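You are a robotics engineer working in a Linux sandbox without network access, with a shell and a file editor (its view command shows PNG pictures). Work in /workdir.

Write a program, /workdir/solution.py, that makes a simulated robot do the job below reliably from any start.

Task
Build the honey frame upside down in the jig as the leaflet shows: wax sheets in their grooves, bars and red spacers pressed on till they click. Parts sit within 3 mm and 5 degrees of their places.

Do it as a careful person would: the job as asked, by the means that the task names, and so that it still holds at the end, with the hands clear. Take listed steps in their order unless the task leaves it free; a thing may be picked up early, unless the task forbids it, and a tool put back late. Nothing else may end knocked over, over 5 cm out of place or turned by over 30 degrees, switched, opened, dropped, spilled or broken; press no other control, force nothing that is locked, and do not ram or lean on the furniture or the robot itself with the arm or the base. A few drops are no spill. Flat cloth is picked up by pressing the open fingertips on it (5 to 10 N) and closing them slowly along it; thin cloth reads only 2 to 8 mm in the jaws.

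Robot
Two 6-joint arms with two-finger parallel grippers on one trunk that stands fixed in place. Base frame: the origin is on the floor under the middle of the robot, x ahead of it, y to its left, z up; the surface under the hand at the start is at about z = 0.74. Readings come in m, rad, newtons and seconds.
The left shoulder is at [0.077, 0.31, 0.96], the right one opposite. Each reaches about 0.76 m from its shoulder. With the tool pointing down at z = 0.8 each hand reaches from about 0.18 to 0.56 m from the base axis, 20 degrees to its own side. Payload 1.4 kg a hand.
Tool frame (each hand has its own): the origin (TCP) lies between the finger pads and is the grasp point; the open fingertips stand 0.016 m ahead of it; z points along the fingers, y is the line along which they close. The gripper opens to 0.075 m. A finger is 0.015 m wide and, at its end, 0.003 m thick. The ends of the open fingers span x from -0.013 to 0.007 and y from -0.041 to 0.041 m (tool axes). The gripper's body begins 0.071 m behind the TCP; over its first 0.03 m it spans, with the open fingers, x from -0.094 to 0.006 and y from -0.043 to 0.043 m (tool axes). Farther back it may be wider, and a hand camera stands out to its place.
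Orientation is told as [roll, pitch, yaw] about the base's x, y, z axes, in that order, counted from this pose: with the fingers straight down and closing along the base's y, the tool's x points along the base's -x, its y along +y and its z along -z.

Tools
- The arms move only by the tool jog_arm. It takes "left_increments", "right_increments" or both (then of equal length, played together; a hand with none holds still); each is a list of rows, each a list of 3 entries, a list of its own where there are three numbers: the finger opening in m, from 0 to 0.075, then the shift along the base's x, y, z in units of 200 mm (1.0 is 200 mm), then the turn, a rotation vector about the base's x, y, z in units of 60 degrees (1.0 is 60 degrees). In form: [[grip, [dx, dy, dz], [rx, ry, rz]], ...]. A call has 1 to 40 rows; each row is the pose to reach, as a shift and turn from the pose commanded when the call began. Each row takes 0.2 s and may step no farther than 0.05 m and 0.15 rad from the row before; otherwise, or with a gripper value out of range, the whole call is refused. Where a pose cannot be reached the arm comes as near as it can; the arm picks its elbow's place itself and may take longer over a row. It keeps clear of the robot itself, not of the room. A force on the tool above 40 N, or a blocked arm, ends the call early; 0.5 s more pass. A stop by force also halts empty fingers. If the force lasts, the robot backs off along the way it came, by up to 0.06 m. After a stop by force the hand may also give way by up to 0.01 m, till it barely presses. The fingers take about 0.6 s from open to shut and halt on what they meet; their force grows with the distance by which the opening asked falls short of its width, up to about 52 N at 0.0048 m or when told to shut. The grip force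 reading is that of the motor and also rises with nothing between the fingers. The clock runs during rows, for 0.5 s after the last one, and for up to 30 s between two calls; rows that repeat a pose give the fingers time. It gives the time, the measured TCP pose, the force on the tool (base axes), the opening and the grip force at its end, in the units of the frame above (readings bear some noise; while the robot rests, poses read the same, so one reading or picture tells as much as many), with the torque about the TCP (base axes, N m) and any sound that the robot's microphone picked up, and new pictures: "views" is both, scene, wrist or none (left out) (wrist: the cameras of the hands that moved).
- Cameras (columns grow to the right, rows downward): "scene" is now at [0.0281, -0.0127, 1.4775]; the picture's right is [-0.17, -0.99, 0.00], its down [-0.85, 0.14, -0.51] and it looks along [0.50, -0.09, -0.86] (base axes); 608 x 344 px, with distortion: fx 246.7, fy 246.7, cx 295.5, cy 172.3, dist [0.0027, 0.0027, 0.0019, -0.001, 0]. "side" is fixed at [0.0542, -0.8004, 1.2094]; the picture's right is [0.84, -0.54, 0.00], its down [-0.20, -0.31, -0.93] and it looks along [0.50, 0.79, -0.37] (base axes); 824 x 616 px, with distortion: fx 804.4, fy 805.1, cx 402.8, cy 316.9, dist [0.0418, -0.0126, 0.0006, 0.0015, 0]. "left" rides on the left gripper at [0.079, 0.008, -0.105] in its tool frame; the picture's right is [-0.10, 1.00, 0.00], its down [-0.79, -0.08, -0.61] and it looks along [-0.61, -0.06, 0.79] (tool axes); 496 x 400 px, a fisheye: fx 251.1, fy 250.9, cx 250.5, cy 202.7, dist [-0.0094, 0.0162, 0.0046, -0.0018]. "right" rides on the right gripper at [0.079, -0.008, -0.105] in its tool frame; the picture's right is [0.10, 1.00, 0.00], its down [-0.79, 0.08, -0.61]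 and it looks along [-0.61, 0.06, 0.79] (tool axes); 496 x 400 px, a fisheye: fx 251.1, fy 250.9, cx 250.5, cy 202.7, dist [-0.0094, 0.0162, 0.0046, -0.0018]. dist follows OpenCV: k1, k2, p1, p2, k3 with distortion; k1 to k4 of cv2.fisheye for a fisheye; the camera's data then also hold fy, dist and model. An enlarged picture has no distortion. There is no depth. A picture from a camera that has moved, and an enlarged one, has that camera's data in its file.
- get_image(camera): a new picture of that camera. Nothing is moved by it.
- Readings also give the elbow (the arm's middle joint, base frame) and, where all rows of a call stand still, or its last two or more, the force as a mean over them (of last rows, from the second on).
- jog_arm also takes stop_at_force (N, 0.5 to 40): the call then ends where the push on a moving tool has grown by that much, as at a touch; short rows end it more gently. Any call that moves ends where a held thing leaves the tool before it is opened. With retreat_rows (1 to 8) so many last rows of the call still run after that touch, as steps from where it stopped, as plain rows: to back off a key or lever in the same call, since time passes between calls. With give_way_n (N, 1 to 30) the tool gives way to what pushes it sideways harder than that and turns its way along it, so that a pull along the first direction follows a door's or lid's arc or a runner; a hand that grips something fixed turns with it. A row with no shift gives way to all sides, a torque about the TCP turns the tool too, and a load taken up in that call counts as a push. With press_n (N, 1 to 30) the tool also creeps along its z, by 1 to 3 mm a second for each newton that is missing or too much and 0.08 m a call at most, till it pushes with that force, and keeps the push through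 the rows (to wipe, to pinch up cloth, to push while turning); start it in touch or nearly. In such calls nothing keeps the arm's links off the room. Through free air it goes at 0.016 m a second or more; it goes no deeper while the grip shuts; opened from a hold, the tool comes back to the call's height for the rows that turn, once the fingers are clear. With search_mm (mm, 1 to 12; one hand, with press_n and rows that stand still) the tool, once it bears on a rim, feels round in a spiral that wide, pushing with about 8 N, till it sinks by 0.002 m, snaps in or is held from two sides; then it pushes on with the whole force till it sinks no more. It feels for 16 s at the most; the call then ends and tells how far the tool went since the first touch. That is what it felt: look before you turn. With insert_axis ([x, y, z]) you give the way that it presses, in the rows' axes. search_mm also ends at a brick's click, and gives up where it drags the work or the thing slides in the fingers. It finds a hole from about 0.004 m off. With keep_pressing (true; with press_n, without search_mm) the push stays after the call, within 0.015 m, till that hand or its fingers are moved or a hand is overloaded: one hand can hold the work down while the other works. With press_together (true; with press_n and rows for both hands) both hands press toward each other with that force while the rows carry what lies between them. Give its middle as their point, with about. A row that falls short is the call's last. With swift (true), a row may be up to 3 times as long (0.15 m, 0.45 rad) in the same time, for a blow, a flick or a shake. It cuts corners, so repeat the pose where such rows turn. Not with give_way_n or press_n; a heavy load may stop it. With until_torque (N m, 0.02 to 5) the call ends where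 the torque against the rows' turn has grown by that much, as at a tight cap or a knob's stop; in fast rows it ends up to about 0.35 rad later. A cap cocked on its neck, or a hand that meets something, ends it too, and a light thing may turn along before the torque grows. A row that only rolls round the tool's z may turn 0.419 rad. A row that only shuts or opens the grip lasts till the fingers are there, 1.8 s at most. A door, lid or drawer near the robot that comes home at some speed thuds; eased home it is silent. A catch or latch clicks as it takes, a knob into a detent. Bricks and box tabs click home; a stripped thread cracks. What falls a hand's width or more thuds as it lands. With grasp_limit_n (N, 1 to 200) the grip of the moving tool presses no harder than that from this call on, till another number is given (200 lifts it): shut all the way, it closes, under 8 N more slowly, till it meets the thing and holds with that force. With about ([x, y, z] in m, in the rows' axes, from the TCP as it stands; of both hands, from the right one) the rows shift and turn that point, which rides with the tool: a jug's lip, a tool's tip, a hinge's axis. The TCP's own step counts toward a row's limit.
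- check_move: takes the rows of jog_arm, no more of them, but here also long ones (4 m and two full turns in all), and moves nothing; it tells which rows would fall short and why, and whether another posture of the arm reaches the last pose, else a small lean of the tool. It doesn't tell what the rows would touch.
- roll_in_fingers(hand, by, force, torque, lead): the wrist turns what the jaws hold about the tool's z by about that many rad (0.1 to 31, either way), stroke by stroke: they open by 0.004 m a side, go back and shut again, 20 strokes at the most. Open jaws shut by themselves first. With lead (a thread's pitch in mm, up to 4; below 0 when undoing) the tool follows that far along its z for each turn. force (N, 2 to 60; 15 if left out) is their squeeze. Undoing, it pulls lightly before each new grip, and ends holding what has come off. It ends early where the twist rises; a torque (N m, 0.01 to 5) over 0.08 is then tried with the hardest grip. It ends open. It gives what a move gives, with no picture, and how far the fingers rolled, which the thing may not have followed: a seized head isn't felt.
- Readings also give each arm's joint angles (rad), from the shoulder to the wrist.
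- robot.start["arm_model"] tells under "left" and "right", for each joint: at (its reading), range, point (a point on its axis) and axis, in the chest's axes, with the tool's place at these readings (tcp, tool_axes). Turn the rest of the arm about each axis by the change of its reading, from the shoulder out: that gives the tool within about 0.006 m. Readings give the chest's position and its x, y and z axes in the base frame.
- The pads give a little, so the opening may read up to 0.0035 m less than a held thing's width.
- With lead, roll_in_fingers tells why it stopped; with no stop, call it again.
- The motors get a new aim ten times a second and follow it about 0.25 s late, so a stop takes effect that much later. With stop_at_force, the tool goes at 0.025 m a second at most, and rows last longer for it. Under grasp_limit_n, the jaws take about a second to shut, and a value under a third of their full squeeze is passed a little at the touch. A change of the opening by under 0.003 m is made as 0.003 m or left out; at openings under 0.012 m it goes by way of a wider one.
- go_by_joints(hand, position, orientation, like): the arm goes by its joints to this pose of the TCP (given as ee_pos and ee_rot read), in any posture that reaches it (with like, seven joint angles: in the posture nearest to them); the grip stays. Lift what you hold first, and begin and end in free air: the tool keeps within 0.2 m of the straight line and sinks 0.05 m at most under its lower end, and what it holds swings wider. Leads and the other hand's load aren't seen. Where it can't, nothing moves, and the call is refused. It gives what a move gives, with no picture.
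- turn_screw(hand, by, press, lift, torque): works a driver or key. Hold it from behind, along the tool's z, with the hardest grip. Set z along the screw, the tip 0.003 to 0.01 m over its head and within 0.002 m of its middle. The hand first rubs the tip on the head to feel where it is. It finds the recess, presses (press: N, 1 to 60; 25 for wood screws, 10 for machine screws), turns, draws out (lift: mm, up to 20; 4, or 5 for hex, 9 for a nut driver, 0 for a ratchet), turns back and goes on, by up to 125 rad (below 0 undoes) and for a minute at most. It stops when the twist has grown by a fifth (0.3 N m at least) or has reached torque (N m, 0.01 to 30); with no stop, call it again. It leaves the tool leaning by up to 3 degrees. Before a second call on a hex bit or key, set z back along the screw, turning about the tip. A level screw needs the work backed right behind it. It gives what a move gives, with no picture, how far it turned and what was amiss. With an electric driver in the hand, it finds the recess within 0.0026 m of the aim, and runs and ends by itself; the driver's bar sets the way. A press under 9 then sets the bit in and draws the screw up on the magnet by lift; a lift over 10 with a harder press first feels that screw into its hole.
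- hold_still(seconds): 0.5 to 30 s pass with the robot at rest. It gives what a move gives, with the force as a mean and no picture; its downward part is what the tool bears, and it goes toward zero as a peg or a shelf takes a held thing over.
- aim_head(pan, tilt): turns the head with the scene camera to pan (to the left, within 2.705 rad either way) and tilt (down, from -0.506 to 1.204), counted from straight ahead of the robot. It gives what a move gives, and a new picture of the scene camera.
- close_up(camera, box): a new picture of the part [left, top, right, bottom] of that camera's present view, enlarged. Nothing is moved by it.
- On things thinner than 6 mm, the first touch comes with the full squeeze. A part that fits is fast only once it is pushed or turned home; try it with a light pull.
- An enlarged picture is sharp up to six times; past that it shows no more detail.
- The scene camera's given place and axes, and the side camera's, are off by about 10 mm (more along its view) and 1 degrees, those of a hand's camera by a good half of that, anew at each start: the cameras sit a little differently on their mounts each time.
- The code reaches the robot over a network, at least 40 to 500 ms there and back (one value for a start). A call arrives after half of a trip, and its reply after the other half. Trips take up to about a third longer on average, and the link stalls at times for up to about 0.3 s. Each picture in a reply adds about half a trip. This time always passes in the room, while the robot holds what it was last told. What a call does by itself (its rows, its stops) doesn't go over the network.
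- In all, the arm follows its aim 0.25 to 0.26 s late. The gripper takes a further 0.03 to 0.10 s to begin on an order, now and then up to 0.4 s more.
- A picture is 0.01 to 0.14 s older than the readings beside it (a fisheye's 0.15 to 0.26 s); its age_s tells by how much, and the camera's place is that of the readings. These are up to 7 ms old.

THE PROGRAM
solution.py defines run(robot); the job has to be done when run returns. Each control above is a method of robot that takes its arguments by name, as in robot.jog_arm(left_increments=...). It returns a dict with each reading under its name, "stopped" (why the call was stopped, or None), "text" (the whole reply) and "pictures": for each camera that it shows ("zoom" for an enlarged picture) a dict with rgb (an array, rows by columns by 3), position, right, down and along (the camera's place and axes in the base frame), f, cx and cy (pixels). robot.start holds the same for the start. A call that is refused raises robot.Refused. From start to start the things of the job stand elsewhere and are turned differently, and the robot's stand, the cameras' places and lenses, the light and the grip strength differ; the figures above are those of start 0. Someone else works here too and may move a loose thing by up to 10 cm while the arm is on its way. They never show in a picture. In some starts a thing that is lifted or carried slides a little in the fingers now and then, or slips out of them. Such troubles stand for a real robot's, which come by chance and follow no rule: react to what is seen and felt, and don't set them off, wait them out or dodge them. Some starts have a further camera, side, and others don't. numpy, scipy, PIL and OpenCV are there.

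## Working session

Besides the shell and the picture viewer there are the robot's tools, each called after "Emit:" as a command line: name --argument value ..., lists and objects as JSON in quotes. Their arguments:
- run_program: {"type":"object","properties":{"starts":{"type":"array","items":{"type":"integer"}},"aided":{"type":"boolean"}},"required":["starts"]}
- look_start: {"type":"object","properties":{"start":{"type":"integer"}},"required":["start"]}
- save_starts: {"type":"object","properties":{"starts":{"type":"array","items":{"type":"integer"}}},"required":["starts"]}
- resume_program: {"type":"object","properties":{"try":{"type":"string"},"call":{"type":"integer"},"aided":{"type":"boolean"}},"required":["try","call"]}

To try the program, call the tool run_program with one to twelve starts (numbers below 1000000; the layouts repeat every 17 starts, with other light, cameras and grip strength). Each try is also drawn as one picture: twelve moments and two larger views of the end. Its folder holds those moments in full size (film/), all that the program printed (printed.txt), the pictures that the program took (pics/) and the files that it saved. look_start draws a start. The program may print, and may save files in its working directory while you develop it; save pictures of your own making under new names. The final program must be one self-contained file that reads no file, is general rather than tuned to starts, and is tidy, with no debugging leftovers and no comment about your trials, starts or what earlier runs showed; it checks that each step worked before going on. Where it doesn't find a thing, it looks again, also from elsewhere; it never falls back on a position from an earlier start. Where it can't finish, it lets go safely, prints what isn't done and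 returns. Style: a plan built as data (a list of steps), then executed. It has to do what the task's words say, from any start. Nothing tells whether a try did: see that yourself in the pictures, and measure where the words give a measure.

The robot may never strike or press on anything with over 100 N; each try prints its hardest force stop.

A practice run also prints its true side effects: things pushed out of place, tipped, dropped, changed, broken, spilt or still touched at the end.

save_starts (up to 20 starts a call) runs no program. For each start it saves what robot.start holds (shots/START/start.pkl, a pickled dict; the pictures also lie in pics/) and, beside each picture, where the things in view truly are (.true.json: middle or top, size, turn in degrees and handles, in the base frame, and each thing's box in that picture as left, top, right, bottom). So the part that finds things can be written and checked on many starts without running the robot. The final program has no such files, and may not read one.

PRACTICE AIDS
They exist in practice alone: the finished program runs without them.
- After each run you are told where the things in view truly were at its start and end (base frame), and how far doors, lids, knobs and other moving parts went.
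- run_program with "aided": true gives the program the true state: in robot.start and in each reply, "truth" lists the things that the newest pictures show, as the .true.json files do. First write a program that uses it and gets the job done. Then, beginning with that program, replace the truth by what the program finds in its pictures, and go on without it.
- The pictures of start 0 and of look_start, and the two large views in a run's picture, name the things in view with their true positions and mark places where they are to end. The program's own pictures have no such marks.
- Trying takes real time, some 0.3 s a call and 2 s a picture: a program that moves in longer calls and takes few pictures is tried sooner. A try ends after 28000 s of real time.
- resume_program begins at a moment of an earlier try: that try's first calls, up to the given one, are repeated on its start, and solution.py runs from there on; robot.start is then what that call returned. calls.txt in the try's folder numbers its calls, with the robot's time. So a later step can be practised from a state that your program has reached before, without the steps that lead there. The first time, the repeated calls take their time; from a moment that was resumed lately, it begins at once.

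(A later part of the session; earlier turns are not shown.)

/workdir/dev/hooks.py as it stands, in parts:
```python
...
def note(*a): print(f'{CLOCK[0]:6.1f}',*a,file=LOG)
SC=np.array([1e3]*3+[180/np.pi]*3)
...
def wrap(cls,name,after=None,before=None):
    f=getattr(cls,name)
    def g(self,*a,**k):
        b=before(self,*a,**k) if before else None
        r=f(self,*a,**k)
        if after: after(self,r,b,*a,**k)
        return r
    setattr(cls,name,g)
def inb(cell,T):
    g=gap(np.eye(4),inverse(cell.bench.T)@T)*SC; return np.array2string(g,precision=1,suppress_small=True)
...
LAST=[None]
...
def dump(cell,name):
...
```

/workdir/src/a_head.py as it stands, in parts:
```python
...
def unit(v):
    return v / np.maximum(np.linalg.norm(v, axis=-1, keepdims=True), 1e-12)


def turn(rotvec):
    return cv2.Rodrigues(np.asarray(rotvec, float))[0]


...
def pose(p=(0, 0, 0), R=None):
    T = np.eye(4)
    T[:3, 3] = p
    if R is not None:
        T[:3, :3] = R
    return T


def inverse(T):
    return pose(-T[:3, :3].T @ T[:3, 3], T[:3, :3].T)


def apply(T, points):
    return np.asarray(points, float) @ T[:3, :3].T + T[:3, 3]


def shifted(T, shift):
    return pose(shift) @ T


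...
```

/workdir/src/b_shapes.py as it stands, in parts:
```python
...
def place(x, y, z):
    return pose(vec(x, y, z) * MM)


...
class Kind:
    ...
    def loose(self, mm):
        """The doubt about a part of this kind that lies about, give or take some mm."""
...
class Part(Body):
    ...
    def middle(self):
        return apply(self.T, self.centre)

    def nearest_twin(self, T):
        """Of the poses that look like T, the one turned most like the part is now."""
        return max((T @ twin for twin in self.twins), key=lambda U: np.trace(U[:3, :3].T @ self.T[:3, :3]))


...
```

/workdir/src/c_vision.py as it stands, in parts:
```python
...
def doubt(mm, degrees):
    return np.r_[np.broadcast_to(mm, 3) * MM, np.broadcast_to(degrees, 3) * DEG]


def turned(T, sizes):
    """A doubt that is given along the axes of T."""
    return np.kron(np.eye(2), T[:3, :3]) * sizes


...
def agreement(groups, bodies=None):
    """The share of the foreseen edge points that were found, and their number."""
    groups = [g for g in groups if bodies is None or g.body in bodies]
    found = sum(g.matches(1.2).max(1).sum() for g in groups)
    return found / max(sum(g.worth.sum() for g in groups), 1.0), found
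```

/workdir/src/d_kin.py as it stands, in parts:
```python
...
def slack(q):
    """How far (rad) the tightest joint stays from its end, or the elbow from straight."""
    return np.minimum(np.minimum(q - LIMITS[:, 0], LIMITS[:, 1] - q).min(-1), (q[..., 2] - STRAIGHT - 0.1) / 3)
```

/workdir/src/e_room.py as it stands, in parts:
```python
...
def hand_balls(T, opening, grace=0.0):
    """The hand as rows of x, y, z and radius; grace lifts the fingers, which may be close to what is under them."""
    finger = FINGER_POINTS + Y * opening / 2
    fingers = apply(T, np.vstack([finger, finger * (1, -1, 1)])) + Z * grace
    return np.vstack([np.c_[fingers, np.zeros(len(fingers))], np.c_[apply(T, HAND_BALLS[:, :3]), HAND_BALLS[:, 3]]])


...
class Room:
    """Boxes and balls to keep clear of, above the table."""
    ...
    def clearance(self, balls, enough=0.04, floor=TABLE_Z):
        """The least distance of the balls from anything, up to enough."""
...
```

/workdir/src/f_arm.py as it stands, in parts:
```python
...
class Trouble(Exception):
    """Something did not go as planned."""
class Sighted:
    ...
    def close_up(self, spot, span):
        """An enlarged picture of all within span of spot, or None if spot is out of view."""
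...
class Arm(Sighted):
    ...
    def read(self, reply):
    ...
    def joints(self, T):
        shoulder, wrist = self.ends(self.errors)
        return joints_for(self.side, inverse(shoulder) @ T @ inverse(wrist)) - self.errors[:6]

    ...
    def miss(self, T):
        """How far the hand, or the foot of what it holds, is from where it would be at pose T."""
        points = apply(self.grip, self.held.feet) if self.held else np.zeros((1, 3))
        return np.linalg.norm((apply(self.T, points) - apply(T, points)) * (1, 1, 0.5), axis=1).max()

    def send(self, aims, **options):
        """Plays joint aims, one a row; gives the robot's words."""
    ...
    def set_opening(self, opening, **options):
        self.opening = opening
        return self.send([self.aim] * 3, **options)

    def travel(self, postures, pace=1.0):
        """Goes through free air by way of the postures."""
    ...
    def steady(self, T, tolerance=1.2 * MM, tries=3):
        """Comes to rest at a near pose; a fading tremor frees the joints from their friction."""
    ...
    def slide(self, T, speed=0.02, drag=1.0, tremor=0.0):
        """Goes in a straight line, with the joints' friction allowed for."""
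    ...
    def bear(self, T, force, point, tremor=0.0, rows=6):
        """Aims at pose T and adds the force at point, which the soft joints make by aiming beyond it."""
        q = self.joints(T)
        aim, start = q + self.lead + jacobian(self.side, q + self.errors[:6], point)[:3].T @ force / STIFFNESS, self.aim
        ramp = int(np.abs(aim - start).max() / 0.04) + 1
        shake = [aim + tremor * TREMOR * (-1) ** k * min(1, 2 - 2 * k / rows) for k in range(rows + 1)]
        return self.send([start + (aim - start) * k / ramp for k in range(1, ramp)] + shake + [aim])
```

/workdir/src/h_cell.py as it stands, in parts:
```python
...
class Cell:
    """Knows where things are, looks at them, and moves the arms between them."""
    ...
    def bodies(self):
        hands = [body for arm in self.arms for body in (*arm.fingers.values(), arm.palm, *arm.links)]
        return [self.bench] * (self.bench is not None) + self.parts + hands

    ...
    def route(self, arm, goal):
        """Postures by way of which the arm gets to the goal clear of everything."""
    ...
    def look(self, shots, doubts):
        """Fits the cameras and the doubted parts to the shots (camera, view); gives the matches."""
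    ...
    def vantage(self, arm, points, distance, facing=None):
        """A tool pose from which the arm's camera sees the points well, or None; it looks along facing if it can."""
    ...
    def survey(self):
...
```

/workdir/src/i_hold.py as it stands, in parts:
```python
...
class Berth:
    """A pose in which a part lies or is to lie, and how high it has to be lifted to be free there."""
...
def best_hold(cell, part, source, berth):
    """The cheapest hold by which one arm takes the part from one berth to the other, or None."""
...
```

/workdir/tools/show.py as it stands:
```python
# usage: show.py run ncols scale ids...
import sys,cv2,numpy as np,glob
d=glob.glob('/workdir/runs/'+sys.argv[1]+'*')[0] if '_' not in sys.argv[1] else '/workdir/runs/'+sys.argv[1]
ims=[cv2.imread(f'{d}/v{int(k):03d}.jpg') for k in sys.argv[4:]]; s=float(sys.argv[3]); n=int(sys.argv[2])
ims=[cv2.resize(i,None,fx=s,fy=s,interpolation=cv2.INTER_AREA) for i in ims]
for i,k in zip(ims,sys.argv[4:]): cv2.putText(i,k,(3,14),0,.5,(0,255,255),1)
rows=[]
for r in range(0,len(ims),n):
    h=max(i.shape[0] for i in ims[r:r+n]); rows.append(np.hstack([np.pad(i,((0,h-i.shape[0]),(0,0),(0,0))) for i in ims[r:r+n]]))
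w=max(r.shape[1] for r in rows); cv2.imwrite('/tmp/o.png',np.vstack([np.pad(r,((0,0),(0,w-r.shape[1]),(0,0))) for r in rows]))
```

```bash
cd /workdir; cat > src/j_work.py <<'E'


# ---------------------------------------------------------------- handling parts

class Moved(Trouble):
    """A part is not where it was thought to be."""


class Builder(Cell):
    """Takes parts up, sets them down and presses them home."""

    def watch(self, part, cameras, basis, span=0.09):
        """Looks at a part and fits its pose; gives the share of its edges that were found."""
        spot = apply(part.T, part.feet.mean(0) + Z * 0.02)
        span = max(span, 1.1 * part.radius)
        groups = self.look([(camera, camera.close_up(spot, span)) for camera in cameras], {part: basis})
        share, count = agreement(groups, [part])
        return share * (count > 6)

    def way_out(self, arm, part, T):
        """The best straight shift that takes the open hand from pose T clear of the part."""
        itself, room, best = Room([part]), self.room(arm, without=[part], alone=True), (-np.inf, None)
        for way in (Z, unit(Z - T[:3, 2]), -T[:3, 2], unit(Z - 0.4 * T[:3, 2]), unit(Z + 0.3 * T[:3, 2])):
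            far = 0.025
            while far < 0.12 and itself.clearance(hand_balls(shifted(T, way * far), 0.0)) < 0.012:
                far += 0.005
            qs = arm.joints(np.array([shifted(T, way * d) for d in np.linspace(0.005, far, 6)]))
            free = np.array([arm.clearance(room, q, arm.opening, enough=0.015, grace=8 * MM) for q in qs])
            merit = free.min() + free.mean() - 0.1 * far + 0.3 * min(slack(qs).min() - 0.05, 0)
            best = max(best, (merit, way * far), key=lambda option: option[0])
        return best[1]

    def pick(self, part, hold, entry):
        arm = hold.arm
        arm.opening = hold.width + 0.022
        back = self.way_out(arm, part, part.T @ hold.tool)
        self.go(arm, shifted(part.T @ hold.tool, back))
        for mm in (3, 1):
            if self.watch(part, [arm, self.head], part.kind.loose(mm)) < 0.45:
                raise Moved(f"the {part.name} is not where it was")
            arm.steady(shifted(part.T @ hold.tool, back), 2 * MM, 2)
        arm.slide(part.T @ hold.tool, 0.03)
        arm.steady(part.T @ hold.tool, 1.5 * MM, 2)
        arm.set_opening(0.0, grasp_limit_n=40)
        arm.set_opening(0.0)
        if not hold.width - 0.004 < arm.width < hold.width + 0.005:
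            raise Trouble(f"the {part.name} is not between the fingers")
        arm.held, arm.grip = part, inverse(arm.T) @ part.T
        arm.slide(shifted(arm.T, Z * (entry + 0.012)))
        return self.watch(part, [arm, self.head], turned(arm.T, doubt((2, 1.5, 2), 3)))

    def line_up(self, arm, target, cameras, tolerance):
        """Brings the held part to the target pose by sight."""
        for wide in (1.0, 0.3, 0.3, 0.3):
            self.watch(arm.held, cameras, turned(arm.T, doubt((2, 0.7, 2), (1, 2, 1)) * wide))
            if arm.miss(target @ inverse(arm.grip)) < tolerance:
                break
            arm.steady(target @ inverse(arm.grip), tolerance)

    def observer(self, arm, points, facing=None):
        """Brings the other hand's camera to bear on the points; gives all the cameras that are of use."""
        other = self.other(arm)
        T = self.vantage(other, points, 0.13, facing)
        way = None if T is None else self.route(other, other.joints(T))
        if way is None:
            return [arm, self.head]
        other.travel(way)
        return [other, arm, self.head]

    def let_go(self, arm):
        part, arm.held = arm.held, None
        arm.set_opening(arm.width + 0.014)
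        arm.slide(shifted(arm.T, self.way_out(arm, part, arm.T)), 0.03)
E
cat >> dev/hooks.py <<'E'
def g6(A,B): return np.array2string(gap(A,B)*SC,precision=1,suppress_small=True)
def st(arm): return f"w{arm.width*1e3:.1f} F{np.array2string(arm.force,precision=1)}"
wrap(Arm,'steady',lambda a,r,b,T,*k,**kw: note('  steady',a.name[0],g6(T,a.T),f'miss{a.miss(T)*1e3:.1f}',st(a)))
wrap(Arm,'slide',lambda a,r,b,T,*k,**kw: note('  slide',a.name[0],g6(T,a.T),f'miss{a.miss(T)*1e3:.1f}',st(a)))
wrap(Arm,'set_opening',lambda a,r,b,o,**kw: note('  jaws',a.name[0],f'{o*1e3:.0f}',st(a),LAST[0][a.name+'_grip_force']))
def truth(cell,part):
    """true pose of the thing nearest to part, in the bench frame (aided runs)"""
    th=[t for t in (TRUTH[0] or []) if KINDS.get(t['name']) is part.kind]
    if not th: return 'unseen'
    y0=round((cell.bench.T[1,3]+0.03)/0.05)*0.05-0.03; c=apply(inverse(cell.bench.T),part.middle())
    t=min(th,key=lambda t:np.linalg.norm(np.array(t['centre'])-(0.465,y0,.74)-c))
    return f"TRUE {np.array2string((np.array(t['centre'])-(0.465,y0,.74))*1e3,precision=1)} yaw {t['yaw']} tilt {t['tilt']} est {np.array2string(c*1e3,precision=1)}"
KINDS={'frame spacer':RED,'grooved top bar':TOP,'side bar':SIDE,'thin bottom bar':BOTTOM,'wax foundation sheet':WAX}
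TRUTH=[None]
class Tap:
    def __init__(s,r): s._r=r; s.start=r.start; s.Refused=r.Refused
    def __getattr__(s,n):
        f=getattr(s._r,n)
        def g(**k):
            r=f(**k)
            if r.get('truth'): TRUTH[0]=r['truth']['things'] if isinstance(r['truth'],dict) else r['truth']
            return r
        return g
def desc(h,p):
    if not h: return 'NONE'
    T=p.T@h.tool; return f"{h.arm.name[0]}{h.cost:.2f}@{(apply(h.tool,Z*.01)*1e3).round().astype(int).tolist()} w{h.width*1e3:.0f} t{np.degrees(np.arccos(-T[2,2])):.0f} k{np.degrees(np.arcsin(abs(T[2,1]))):.0f}".replace(', ',',')
E
cat > solution.py <<'E'
exec(open('/workdir/dev/lib.py').read()); exec(open('/workdir/dev/hooks.py').read())
def run(robot):
    c=Builder(Tap(robot)); c.survey()
    top=[p for p in c.parts if p.kind is TOP][0]
    B=Berth(c.bench.T@place(0,0,20),0.01,True)
    h=best_hold(c,top,Berth(top.T,0.01),B); note(desc(h,top)); arm=h.arm
    c.pick(top,h,0.02); note(truth(c,top))
    above=shifted(h.end,Z*0.02)
    c.go(arm,above@inverse(arm.grip))
    cams=c.observer(arm,apply(h.end,[(0,y,0.01) for y in (-0.1,0.1,0.2*-arm.side)]))
    c.line_up(arm,shifted(h.end,Z*0.014),cams,1.5*MM); note(truth(c,top))
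    arm.slide(h.end@inverse(arm.grip),0.01,tremor=0.7)
    c.watch(top,cams,turned(arm.T,doubt(1,1))); note(truth(c,top))
    arm.bear(h.end@inverse(arm.grip),-3*Z,top.middle(),1.0,10); note(st(arm))
    c.watch(top,cams,turned(arm.T,doubt(1,1))); note(truth(c,top))
    arm.bear(arm.T,0*Z,top.middle())
    c.let_go(arm)
    c.watch(top,cams,doubt(1,0.3)); note(truth(c,top)); top.seated=True
    for y in (0,173.75):
        p=min([p for p in c.parts if p.kind is SIDE and not p.seated],key=lambda p:p.T[1,3])
        B=Berth(top.nearest_twin(c.bench.T) @ np.eye(4),0.016,True); B.T=pose(top.T[:3,3]+c.bench.T[:3,1]*y*MM,c.bench.T[:3,:3])
        h=best_hold(c,p,Berth(p.T,0.025),B); note(desc(h,p)); arm=h.arm
        c.pick(p,h,0.025); note(truth(c,p))
        c.go(arm,shifted(h.end,Z*0.028)@inverse(arm.grip))
        cams=c.observer(arm,apply(h.end,[(0,0,0.02)]),X)
        c.line_up(arm,shifted(h.end,Z*0.019),cams,0.7*MM); note(truth(c,p))
        arm.slide(h.end@inverse(arm.grip),0.005,tremor=1.0)
        c.watch(p,cams,turned(arm.T,doubt(0.5,0.5))); note(truth(c,p))
        for F in (2,5,10,15,20,30):
            t=arm.bear(h.end@inverse(arm.grip),-F*Z,h.end[:3,3],0.7,6); note('bear',F,st(arm),inb(c,p.T))
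            if 'click' in t: break
        c.watch(p,cams,turned(arm.T,doubt(1,1))); note(truth(c,p))
        arm.bear(arm.T,0*Z,p.middle()); note(st(arm))
        c.let_go(arm)
        c.watch(p,cams,doubt(1,1)); note(truth(c,p)); p.seated=True
E
```

```text
(no output)
```

Emit:
run_program --starts '[2]' --aided true

```text
start 2: the program crashed; ended at 121 s after 74 calls; force stops 0; side effects: none; picture: runs/013_start2/film.png
truly, at the start (base frame, m): grooved top bar middle [0.555, 0.039, 0.748], turned -86.0 degrees; wax foundation sheet middle [0.451, -0.335, 0.804], turned -90.0 degrees; wax foundation sheet middle [0.509, -0.335, 0.804], turned -90.0 degrees; side bar middle [0.54, 0.405, 0.816], turned -90.0 degrees; side bar middle [0.54, 0.355, 0.816], turned -90.0 degrees; side bar middle [0.54, 0.305, 0.816], turned -90.0 degrees; thin bottom bar middle [0.605, 0.02, 0.755], turned -90.0 degrees; frame spacer middle [0.388, 0.475, 0.747], turned 145.0 degrees; frame spacer middle [0.301, 0.296, 0.747], turned -119.0 degrees
truly, at the end (base frame, m): grooved top bar middle [0.465, 0.02, 0.768], turned -90.0 degrees; wax foundation sheet middle [0.451, -0.335, 0.804], turned -90.0 degrees; wax foundation sheet middle [0.509, -0.335, 0.804], turned -90.0 degrees; side bar middle [0.54, 0.405, 0.816], turned -90.0 degrees; side bar middle [0.54, 0.355, 0.816], turned -90.0 degrees; side bar middle [0.54, 0.305, 0.816], turned -90.0 degrees; thin bottom bar middle [0.605, 0.02, 0.755], turned -90.0 degrees; frame spacer middle [0.388, 0.475, 0.747], turned 145.0 degrees; frame spacer middle [0.301, 0.296, 0.747], turned -119.0 degrees; beeswax cake middle [0.8, 0.44, 0.756], turned -90.0 degrees; honey frame leaflet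 middle [0.785, 0.03, 0.873], turned -80.0 degrees
Traceback (most recent call last):
  File "solution.py", line 23, in run
    c.pick(p,h,0.025); note(truth(c,p))
    ~~~~~~^^^^^^^^^^^
  File "/workdir/src/j_work.py", line 40, in pick
    raise Moved(f"the {part.name} is not where it was")
<run_path>.Moved: the side bar is not where it was
```

```bash
cd /workdir; tail -n +14 runs/013_start2/log.txt | cut -c1-250; python tools/show.py 013 1 0.8 8 10 11 17
```

```text
  36.6 v006 r:0.87/242 d15.6 | top bar 0.93/64 [89.7 18.8  0.6  0.  -0.4  4.5] mv0.6 sd[0.3 0.3 0.3] | bottom bar 0.74/33 [140.5   0.1  10.    0.2  -0.4   0.2] mv0.2 sd[1.6 0.5 1.8] t0.1
  40.8 v007 r:0.78/164 d4.8 | top bar 0.87/47 [88.2 19.2  0.4  0.1 -0.3  4.5] mv1.6 sd[0.3 0.3 0.3] | bottom bar 0.80/23 [139.3  -0.    8.2   0.1  -0.4   0.2] mv2.2 sd[1.5 1.5 1.8] t0.1
  47.5 l0.07@[0,25,8] w22 t20 k0
  55.2 v008 l:0.73/125 d2.8 s:0.94/198 d2.7 | top bar 0.72/110 [90.  18.6  0.7  0.1 -0.4  4.6] mv1.9 sd[0.1 0.3 0.2] t0.1
  59.6   steady l [ 0.2  0.4 -2.1  0.1  0.1 -0. ] miss1.1 w44.2 F[-0.2  0.9  0.1]
  59.6 v009 l:0.72/127 d1.3 s:0.95/195 d0.7 | top bar 0.71/111 [90.  18.7  0.8  0.1 -0.4  4.5] mv0.2 sd[0.1 0.3 0.2] t0.1
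  64.1   steady l [-0.5 -0.6 -0.4  0.1  0.2  0.1] miss0.8 w44.2 F[ 4.4 -1.  -0.7]
  66.3   slide l [-0.3  0.7  2.9  0.1 -0.2  0.1] miss1.7 w44.2 F[-2.4  0.5  1.8]
  70.4   steady l [ 0.3 -0.6  1.7 -0.2 -0.2 -0.1] miss1.1 w44.2 F[ 0.7 -0.4  0.3]
  72.4   jaws l 0 w21.8 F[-3.1  0.8  0.1] 35.4
  73.5   jaws l 0 w21.8 F[-3.5  0.3  0. ] 35.7
  76.5   slide l [-5.   1.9 -9.3  0.4  1.4  0. ] miss8.2 w21.8 F[-0.6 -0.1 -2.8]
  76.5 v010 l:0.75/129 d1.5 s:0.93/211 d0.5 | top bar 0.74/121 [83.9 20.4 22.7  0.5  0.7  4.5] mv0.9 sd[0.1 0.3 0.3] t0.1
  76.5 TRUE [84. 20. 30.] yaw -86.0 tilt 2 est [84.  20.3 30.7]
  85.5 v011 r:0.77/95 d3.2 l:0.61/95 d2.4 s:0.73/114 d0.8 | top bar 0.64/122 [-1.7  8.3 29.7  0.8  1.3  0.8] mv2.8 sd[0.1 0.4 0.4] t0.2
  98.6   steady l [-0.1 -0.3 -1.1  0.1 -0.  -0.1] miss0.9 w21.8 F[ 4.6 -0.5 -2.4]
  98.6 v012 r:0.78/95 d0.9 l:0.63/98 d1.5 s:0.74/98 d0.2 | top bar 0.59/108 [ 0.7 -1.2 33.7  0.1 -0.1 -0.2] mv1.5 sd[0.1 0.3 0.3] t0.2
 103.2   steady l [ 0.2  0.4 -0.2  0.1 -0.1 -0.2] miss1.0 w21.8 F[ 3.1 -0.2 -0.8]
 103.2 v013 r:0.72/92 d0.2 l:0.63/101 d0.8 s:0.78/100 d0.3 | top bar 0.57/106 [-0.3 -0.1 34.  -0.1 -0.1 -0.3] mv0.7 sd[0.1 0.3 0.3] t0.2
 103.2 TRUE [ 0. -0. 41.] yaw -90.0 tilt 0 est [-0.3 -0.1 42. ]
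 106.3   slide l [-0.3 -0.6  2.8 -0.5 -0.2  0.3] miss2.8 w21.8 F[-0.3  1.5  1.4]
 106.3 v014 r:0.73/98 d0.3 l:0.63/104 d0.4 s:0.81/120 d0.3 | top bar 0.68/142 [ 0.2 -0.5 23.2 -0.7 -0.4  0.1] mv0.5 sd[0.1 0.1 0.3] t0.2
 106.3 TRUE [ 0. -1. 31.] yaw -90.0 tilt 1 est [ 0.1 -0.4 31.2]
 109.7 w21.8 F[-1.   0.1  1.5]
 109.7 v015 r:0.85/113 d0.3 l:0.59/102 d1.0 s:0.85/118 d0.5 | top bar 0.69/146 [-0.1  0.4 20.7 -0.  -1.2  0. ] mv1.4 sd[0.1 0.1 0.3] t0.2
 109.7 TRUE [ 0. -0. 28.] yaw -90.0 tilt 0 est [-0.3  0.4 28.7]
 113.7   jaws l 36 w35.8 F[ 0.9 -0.2 -1.6] 0.1
 116.1   slide l [ 1.3 -0.8  2.8 -0.4 -0.5 -0.1] miss2.1 w35.8 F[ 0.8 -0.  -2.2]
 116.1 v016 r:0.87/145 d0.6 l:0.69/143 d0.7 s:0.86/141 d0.3 | top bar 0.74/183 [-0.   0.4 20.8 -0.1 -1.5  0. ] mv0.9 sd[0.1 0.1 0.2] t0.2
 116.1 TRUE [ 0. -0. 28.] yaw -90.0 tilt 0 est [-0.2  0.4 28.8]
 116.1 l0.06@[0,0,80] w22 t15 k0
 120.7 v017 l:0.63/114 d5.7 s:0.75/184 d4.3 | side bar 0.39/43 [ 74.5 284.9   6.   -0.1   0.2  -1. ] mv0.5 sd[0.2 0.2 0.2] t0.2
```

View /tmp/o.png

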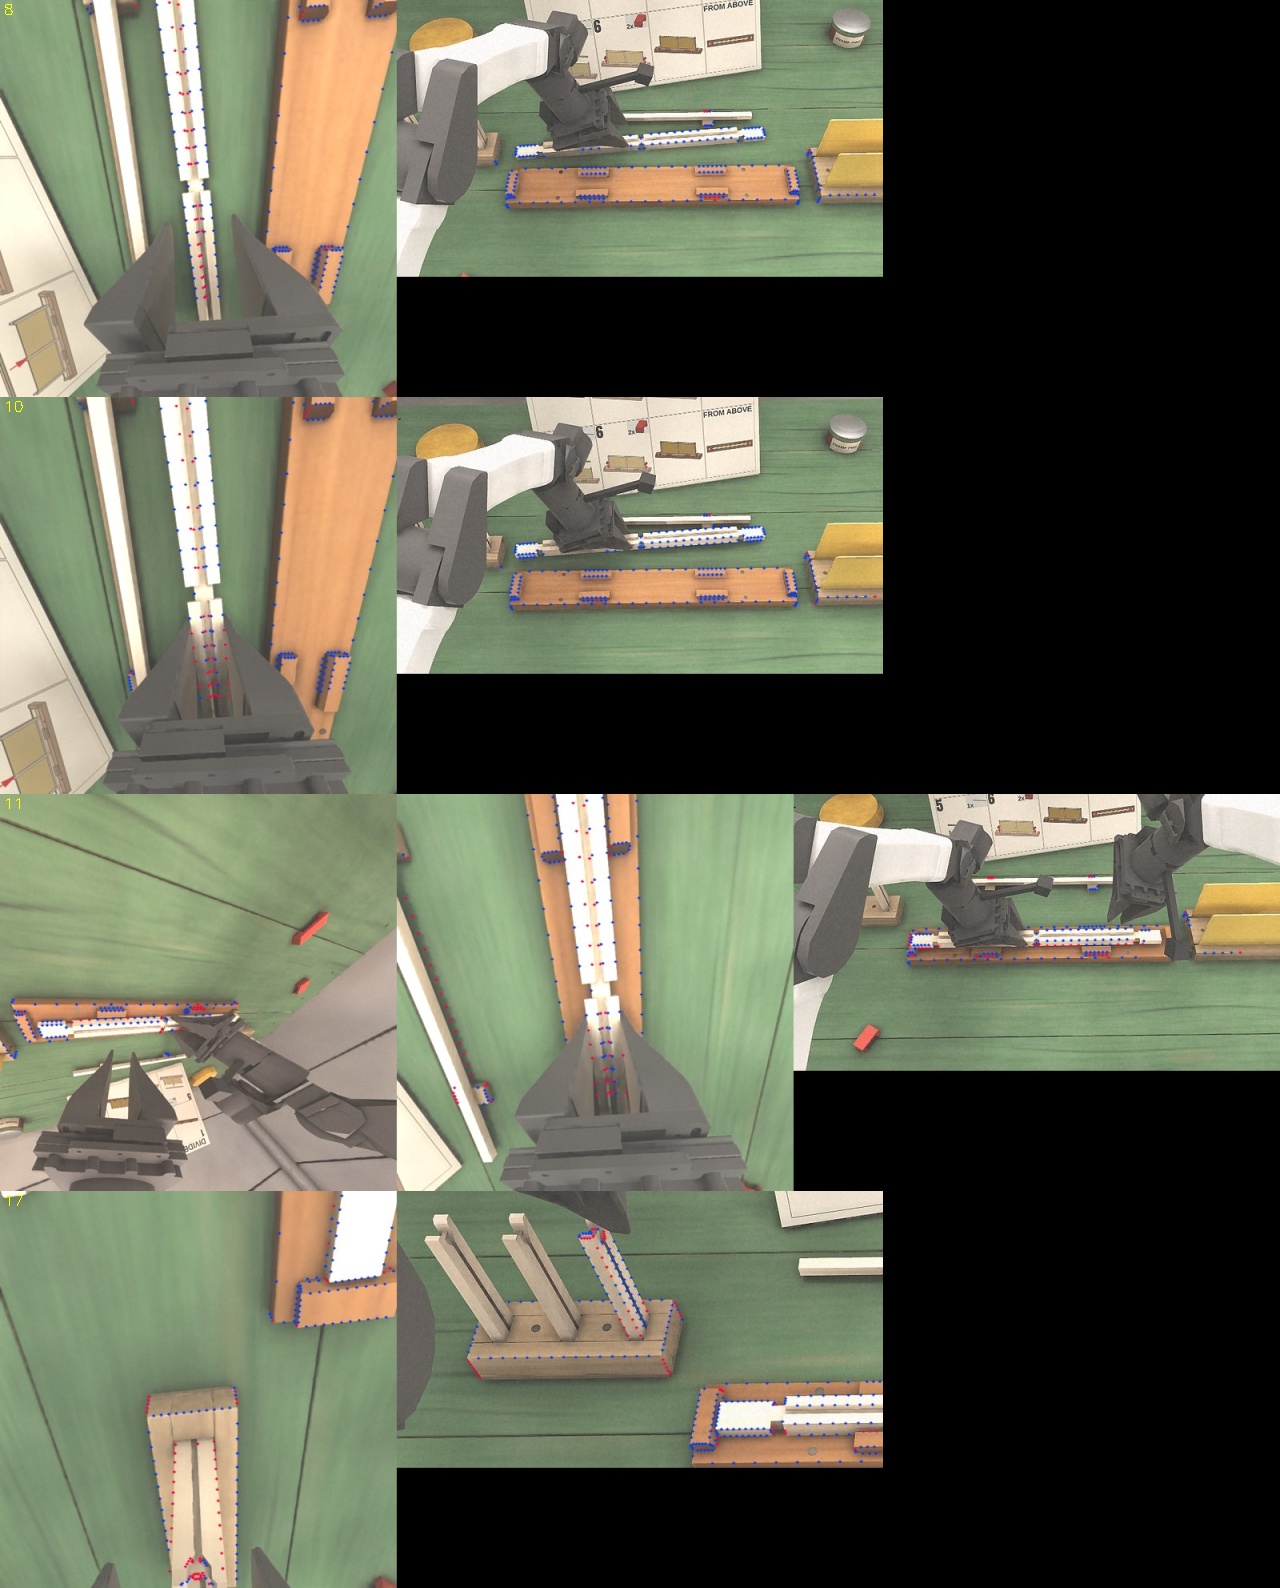

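```bash
cd /workdir; sed -i 's/part.kind.loose(mm)) < 0.45/part.kind.loose(mm)) < 0.25/' src/j_work.py
cat >> dev/hooks.py <<'E'
_look=Cell.look
def _rec(c,shots,doubts,**k):
    g=_look(c,shots,doubts,**k)
    if SAVE[0]:
        B=c.bodies()
        pickle.dump(dict(views=[(cam.name,{k_:v_ for k_,v_ in v.__dict__.items() if k_!='smooth'}) for cam,v in shots if v],
          parts=[(p.kind.name,p.T,p.seated,p in doubts) for p in c.parts],bench=c.bench.T,
          hands=[[b.T for b in (*a.fingers.values(),a.palm,*a.links)] for a in c.arms]),open(f'v{COUNT[0]:03d}.pkl','wb'))
    return g
Cell.look=_rec; SAVE=[True]
E
```

```text
(no output)
```

Emit:
run_program --starts '[2]' --aided true

```text
start 2: the program crashed; ended at 241 s after 121 calls; force stops 1, the hardest at 40 N; side effects: cf top is still touched; cf post3 is still touched; picture: runs/014_start2/film.png
truly, at the start (base frame, m): grooved top bar middle [0.555, 0.039, 0.748], turned -86.0 degrees; wax foundation sheet middle [0.451, -0.335, 0.804], turned -90.0 degrees; wax foundation sheet middle [0.509, -0.335, 0.804], turned -90.0 degrees; side bar middle [0.54, 0.405, 0.816], turned -90.0 degrees; side bar middle [0.54, 0.355, 0.816], turned -90.0 degrees; side bar middle [0.54, 0.305, 0.816], turned -90.0 degrees; thin bottom bar middle [0.605, 0.02, 0.755], turned -90.0 degrees; frame spacer middle [0.388, 0.475, 0.747], turned 145.0 degrees; frame spacer middle [0.301, 0.296, 0.747], turned -119.0 degrees
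truly, at the end (base frame, m): grooved top bar middle [0.465, 0.02, 0.768], turned -90.0 degrees; wax foundation sheet middle [0.451, -0.335, 0.804], turned -90.0 degrees; wax foundation sheet middle [0.509, -0.335, 0.804], turned -90.0 degrees; side bar middle [0.54, 0.405, 0.816], turned -90.0 degrees; side bar middle [0.54, 0.355, 0.816], turned -90.0 degrees; side bar middle [0.469, 0.082, 0.788], turned 105.0 degrees; thin bottom bar middle [0.605, 0.02, 0.755], turned -90.0 degrees; frame spacer middle [0.388, 0.475, 0.747], turned 145.0 degrees; frame spacer middle [0.301, 0.296, 0.747], turned -119.0 degrees; honey frame leaflet middle [0.785, 0.03, 0.873], turned -80.0 degrees
Traceback (most recent call last):
  File "solution.py", line 30, in run
    t=arm.bear(h.end@inverse(arm.grip),-F*Z,h.end[:3,3],0.7,6); note('bear',F,st(arm),inb(c,p.T))
  File "/workdir/src/f_arm.py", line 229, in bear
    return self.send([start + (aim - start) * k / ramp for k in range(1, ramp)] + shake + [aim])
           ~~~~~~~~~^^^^^^^^^^^^^^^^^^^^^^^^^^^^^^^^^^^^^^^^^^^^^^^^^^^^^^^^^^^^^^^^^^^^^^^^^^^^
  File "/workdir/src/f_arm.py", line 184, in send
    raise Trouble(f"the {self.name} arm was stopped: {reply['stopped']}")
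<run_path>.Trouble: the left arm was stopped: stopped in row 9 (left hand): the force on the tool passed its limit at 40 N (the readings are from after the stop); the commanded pose is now the measured one
```

```bash
cd /workdir; awk '$1>115' runs/014_start2/log.txt | cut -c1-250; python tools/show.py 014 1 0.9 19 21 24
```

```text
 116.5 v016 l:0.63/114 d5.7 s:0.75/182 d3.9 | side bar 0.39/43 [ 74.3 284.9   6.5  -0.1   0.2  -0.8] mv0.8 sd[0.2 0.1 0.2] t0.2
 125.2   steady l [ 3.  -0.7  1.6 -0.1 -0.8 -0.1] miss3.2 w43.8 F[-1.8 -0.1 -1.6]
 125.2 v017 l:0.58/111 d1.5 s:0.78/173 d0.9 | side bar 0.35/40 [ 75.  284.8   7.   -0.1  -0.4  -0.6] mv0.8 sd[0.2 0.1 0.2] t0.2
 129.7   steady l [-1.5  0.2  0.8  0.   0.4  0. ] miss1.5 w43.8 F[-1.2  0.8  0.1]
 133.5   slide l [ 2.   2.6  4.2  0.1 -0.2  0.1] miss3.9 w43.8 F[ 1.  -0.5  1.7]
 137.6   steady l [-0.1 -0.4 -0.3 -0.1  0.3  0. ] miss0.5 w43.8 F[ 3.6 -0.2  0. ]
 139.6   jaws l 0 w21.1 F[2.7 0.1 0. ] 34.5
 140.8   jaws l 0 w21.1 F[ 3.  -0.1  0.1] 34.3
 143.9   slide l [-2.   0.6 -4.1  0.1  0.7  0.1] miss3.9 w21.1 F[-2.   0.1 -1.8]
 143.9 v018 l:0.58/88 d1.2 s:0.76/138 d0.5 | side bar 0.32/29 [ 71.6 284.9  40.   -0.2   0.2  -0.7] mv0.7 sd[0.1 0.3 0.2] t0.2
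 143.9 TRUE [ 72. 285. 109.] yaw -90.0 tilt 0 est [ 71.8 285.2 110. ]
 159.4 route right 3 t0.3
 169.5 v019 r:0.73/194 d6.4 l:0.65/123 d0.3 s:0.81/213 d1.4 | side bar 0.52/48 [  5.9   0.9  53.9  -1.8   1.7 179.6] mv1.5 sd[0.1 0.2 0.2] t0.4
 182.6   steady l [-1.4 -0.6 -3.3 -0.1  0.3 -0.1] miss2.7 w21.1 F[-1.9  1.6 -0.9]
 182.6 v020 r:0.73/217 d0.7 l:0.61/112 d1.5 s:0.78/190 d0.3 | side bar 0.49/44 [ -2.3  -3.4  36.8   1.3   1.5 180. ] mv2.4 sd[0.1 0.2 0.1] t0.4
 195.7   steady l [-0.7  0.8 -1.5  0.2  0.2  0.2] miss1.8 w21.1 F[ 0.  -0.2 -0.3]
 195.7 v021 r:0.77/228 d0.9 l:0.63/114 d1.3 s:0.80/193 d0.3 | side bar 0.52/49 [  -0.6    0.4   38.4    0.2    0.4 -179.6] mv0.6 sd[0.1 0.2 0.2] t0.4
 208.8   steady l [ 0.7  0.5  1.7 -0.2 -0.1 -0.2] miss1.2 w21.1 F[-1.5  1.3 -0.3]
 208.8 v022 r:0.75/221 d0.8 l:0.63/114 d0.8 s:0.79/202 d0.5 | side bar 0.53/51 [  1.7   0.5  41.6  -0.1   0.8 179.7] mv0.8 sd[0.1 0.2 0.1] t0.4
 221.9   steady l [-0.3  0.4 -2.5 -0.   0.3 -0.1] miss1.5 w21.1 F[-0.2  0.1 -0.2]
 221.9 TRUE [  0.  -1. 106.] yaw 90.0 tilt 1 est [ -0.1   0.2 107.4]
 226.5   slide l [ 4.7 -6.  12.9 -1.5 -1.9 -0. ] miss13.2 w21.1 F[ 5.1 -4.3  5.9]
 226.5 v023 r:0.70/208 d1.4 l:0.62/123 d1.3 s:0.75/177 d0.3 | side bar 0.48/42 [  8.7  -9.4  34.   -3.5   2.5 179.6] mv1.1 sd[0.1 0.2 0.2] t0.4
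 226.5 TRUE [  6.  -8. 103.] yaw 90.0 tilt 3 est [  5.9  -7.4 103.9]
 229.3 bear 2 w21.1 F[ 2.9 -2.   6.4] [  8.3  -9.   33.6  -2.9   2.3 179.6]
 231.4 bear 5 w21.1 F[ 0.9 -0.9  8.2] [  8.2  -8.   32.7  -2.8   2.2 179.7]
 233.6 bear 10 w21.1 F[ 3.4 -2.8 12.5] [  8.   -7.5  32.2  -2.7   2.  179.7]
 235.8 bear 15 w21.1 F[-1.6  1.7 15. ] [  6.7  -6.9  31.   -2.3   1.5 179.6]
 237.9 bear 20 w21.1 F[-2.2  1.1 20.8] [  6.   -5.8  29.8  -2.1   1.3 179.6]
 240.5    >> stops so far: 1, the hardest at 40 N
 240.5    >> stopped in row 9 (left hand): the force on the tool passed its limit at 40 N (the readings are from after the stop); the commanded pose is now the measured one[ WARN:0@0.016] global loadsave.cpp:275 findDecoder imread_('/workdir/runs/014_start2/v024.jpg'): can't open/read file: check file path/integrity
Traceback (most recent call last):
  File "/workdir/tools/show.py", line 5, in <module>
    ims=[cv2.resize(i,None,fx=s,fy=s,interpolation=cv2.INTER_AREA) for i in ims]
         ~~~~~~~~~~^^^^^^^^^^^^^^^^^^^^^^^^^^^^^^^^^^^^^^^^^^^^^^^
cv2.error: OpenCV(4.12.0) /io/opencv/modules/imgproc/src/resize.cpp:4208: error: (-215:Assertion failed) !ssize.empty() in function 'resize'
```

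View /tmp/o.png

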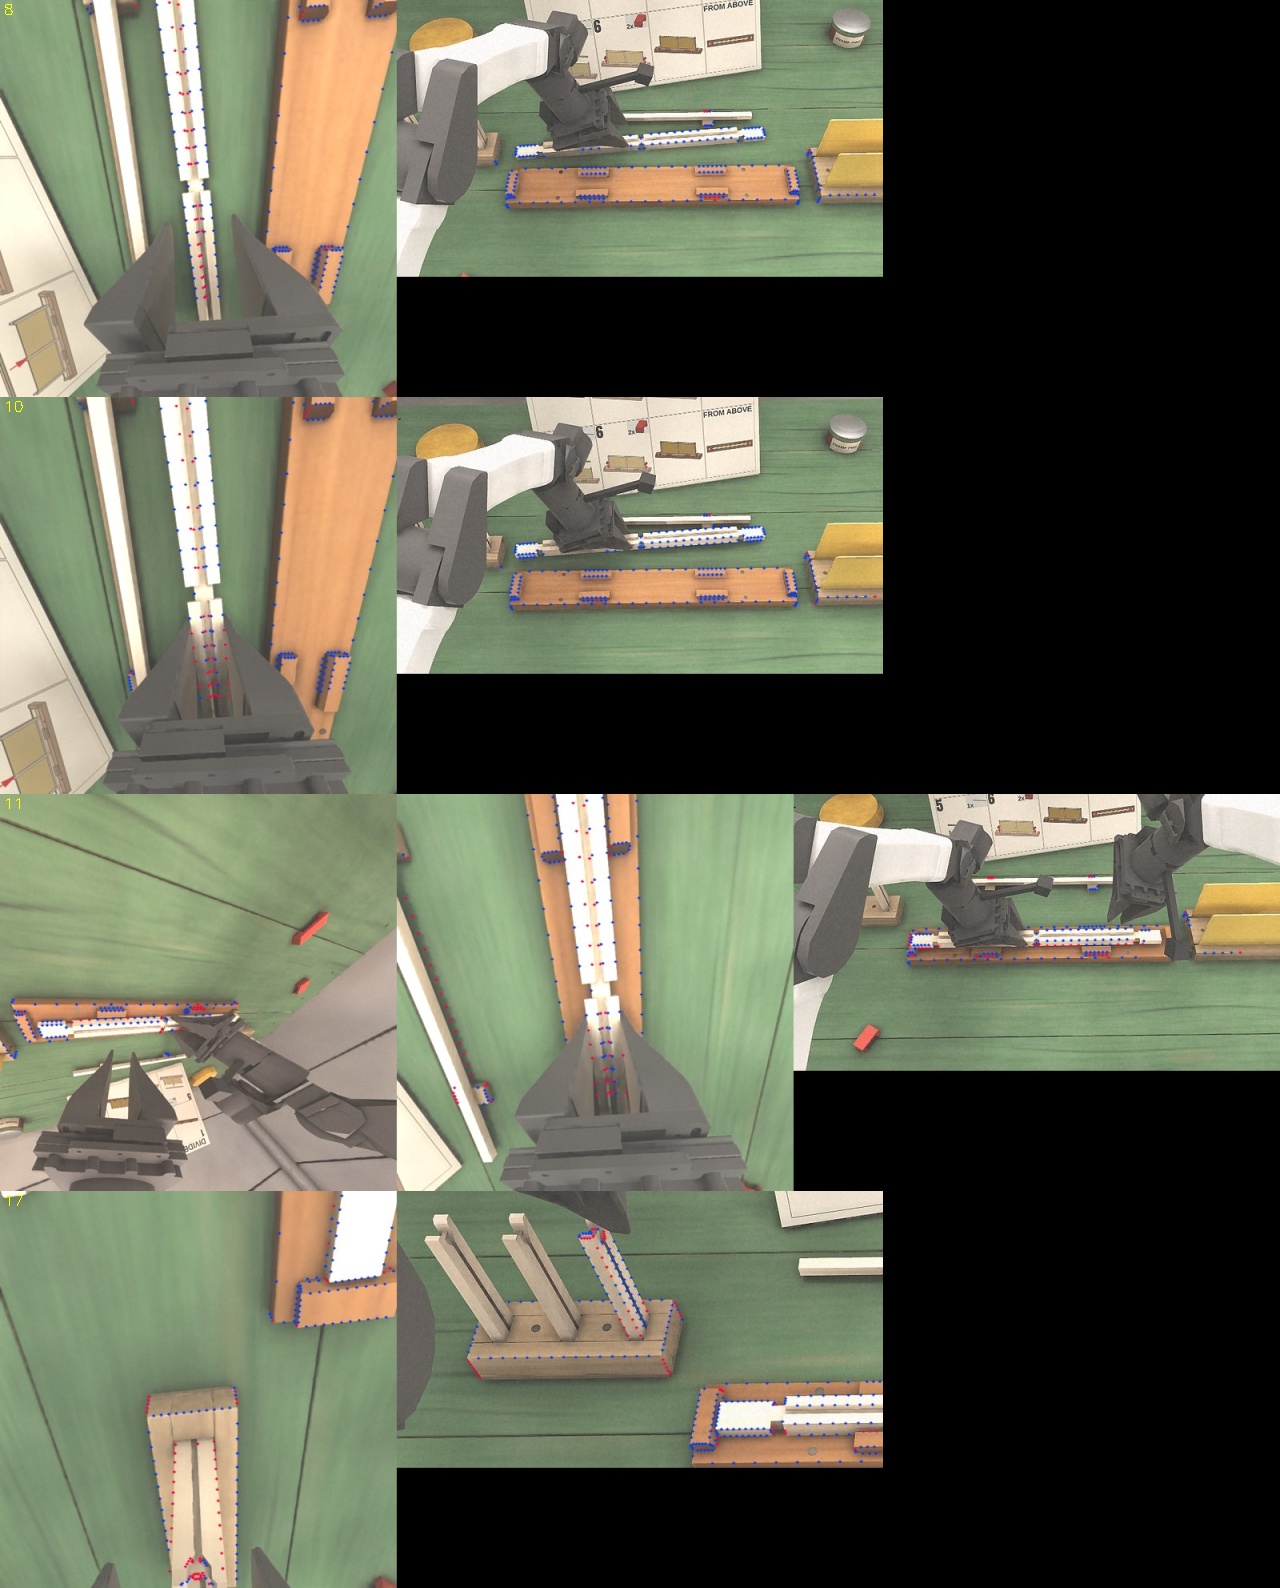

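```bash
cd /workdir; sed -i 's/^ims=\[cv2.imread/import os\nif os.path.exists("\/tmp\/o.png"): os.remove("\/tmp\/o.png")\nims=[cv2.imread/' tools/show.py; python tools/show.py 014 1 1.0 22 23
```

```text
(no output)
```

View /tmp/o.png

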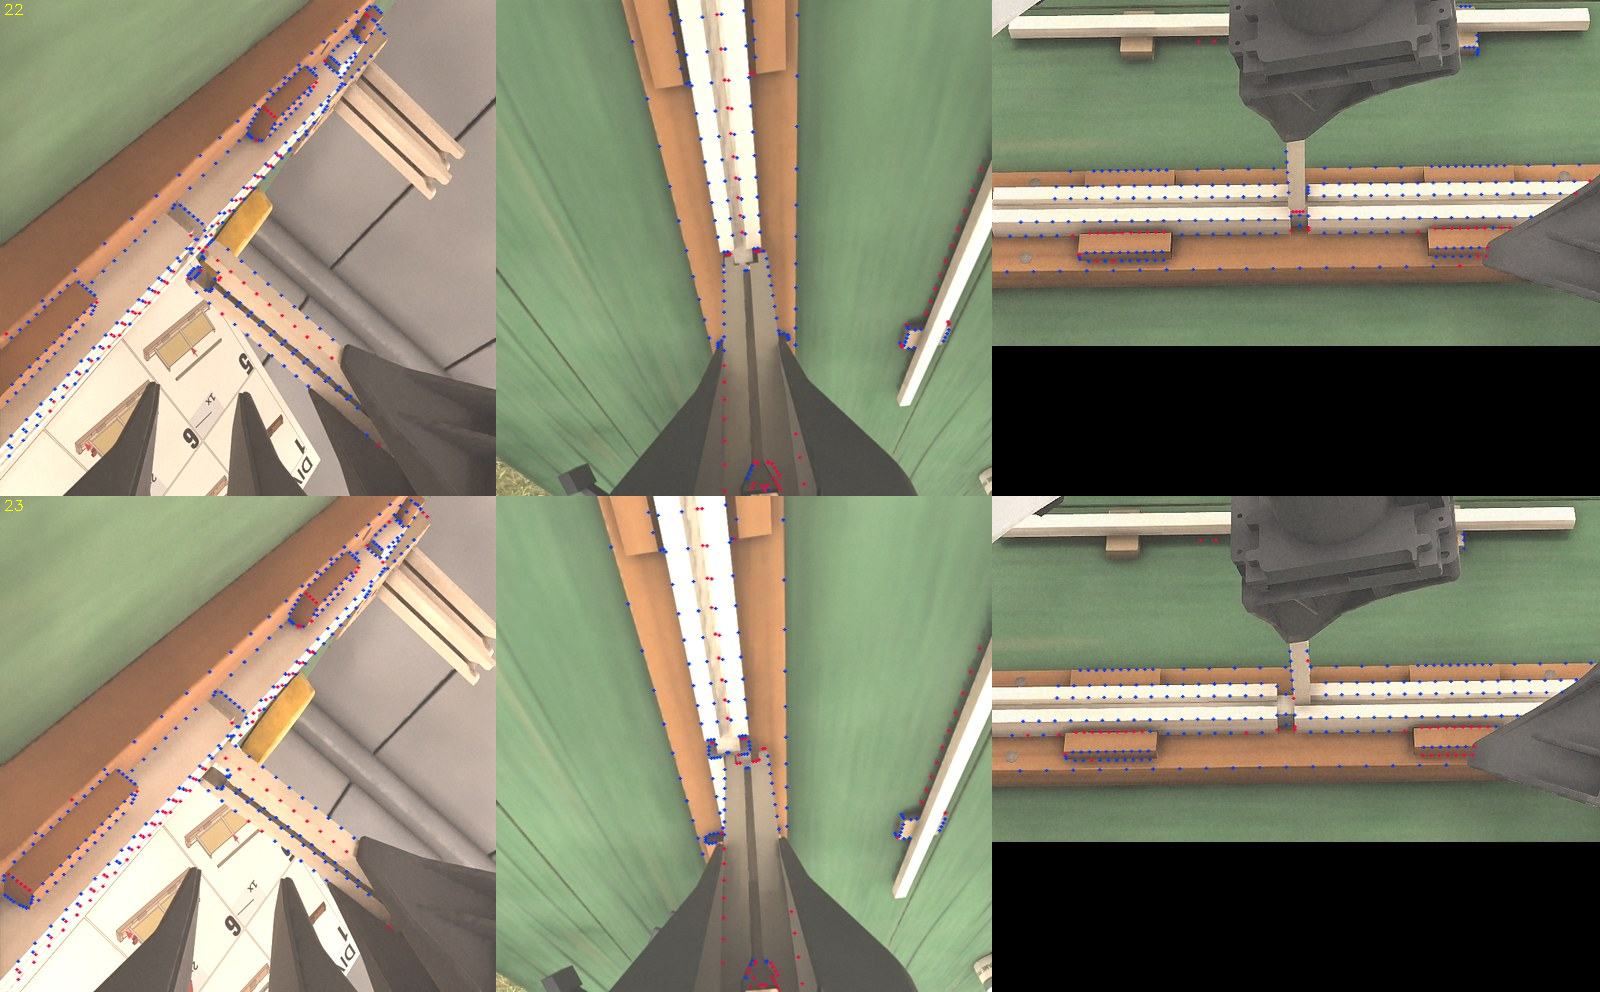

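```bash
cd /workdir; cp solution.py dev/try1.py; cat > solution.py <<'E'
exec(open('/workdir/dev/lib.py').read()); exec(open('/workdir/dev/hooks.py').read())
def run(robot):
    c=Cell(robot); c.backdrop=[]; a=c.arms[0]; out=[]
    T=pose((0.42,0.08,0.9),turn(Z*-0.6)@turn(Y*-0.3)@DOWN)
    a.travel([a.joints(T)]); base=a.aim.copy()
    def rec(): out.append(np.r_[a.aim,a.q,a.force,LAST[0]['left_joint angles'] if 'left_joint angles' in LAST[0] else np.zeros(7)])
    rec()
    for k in list(range(1,22))+list(range(20,-22,-1)):
        a.send([base+k*0.0015]); rec()
    for k in range(4): a.send([a.aim]*5); rec()
    for k in list(range(-20,20,3)):
        a.send([base+k*0.0015]*2); rec()
    np.save('steps.npy',np.array(out))
E
```

```text
(no output)
```

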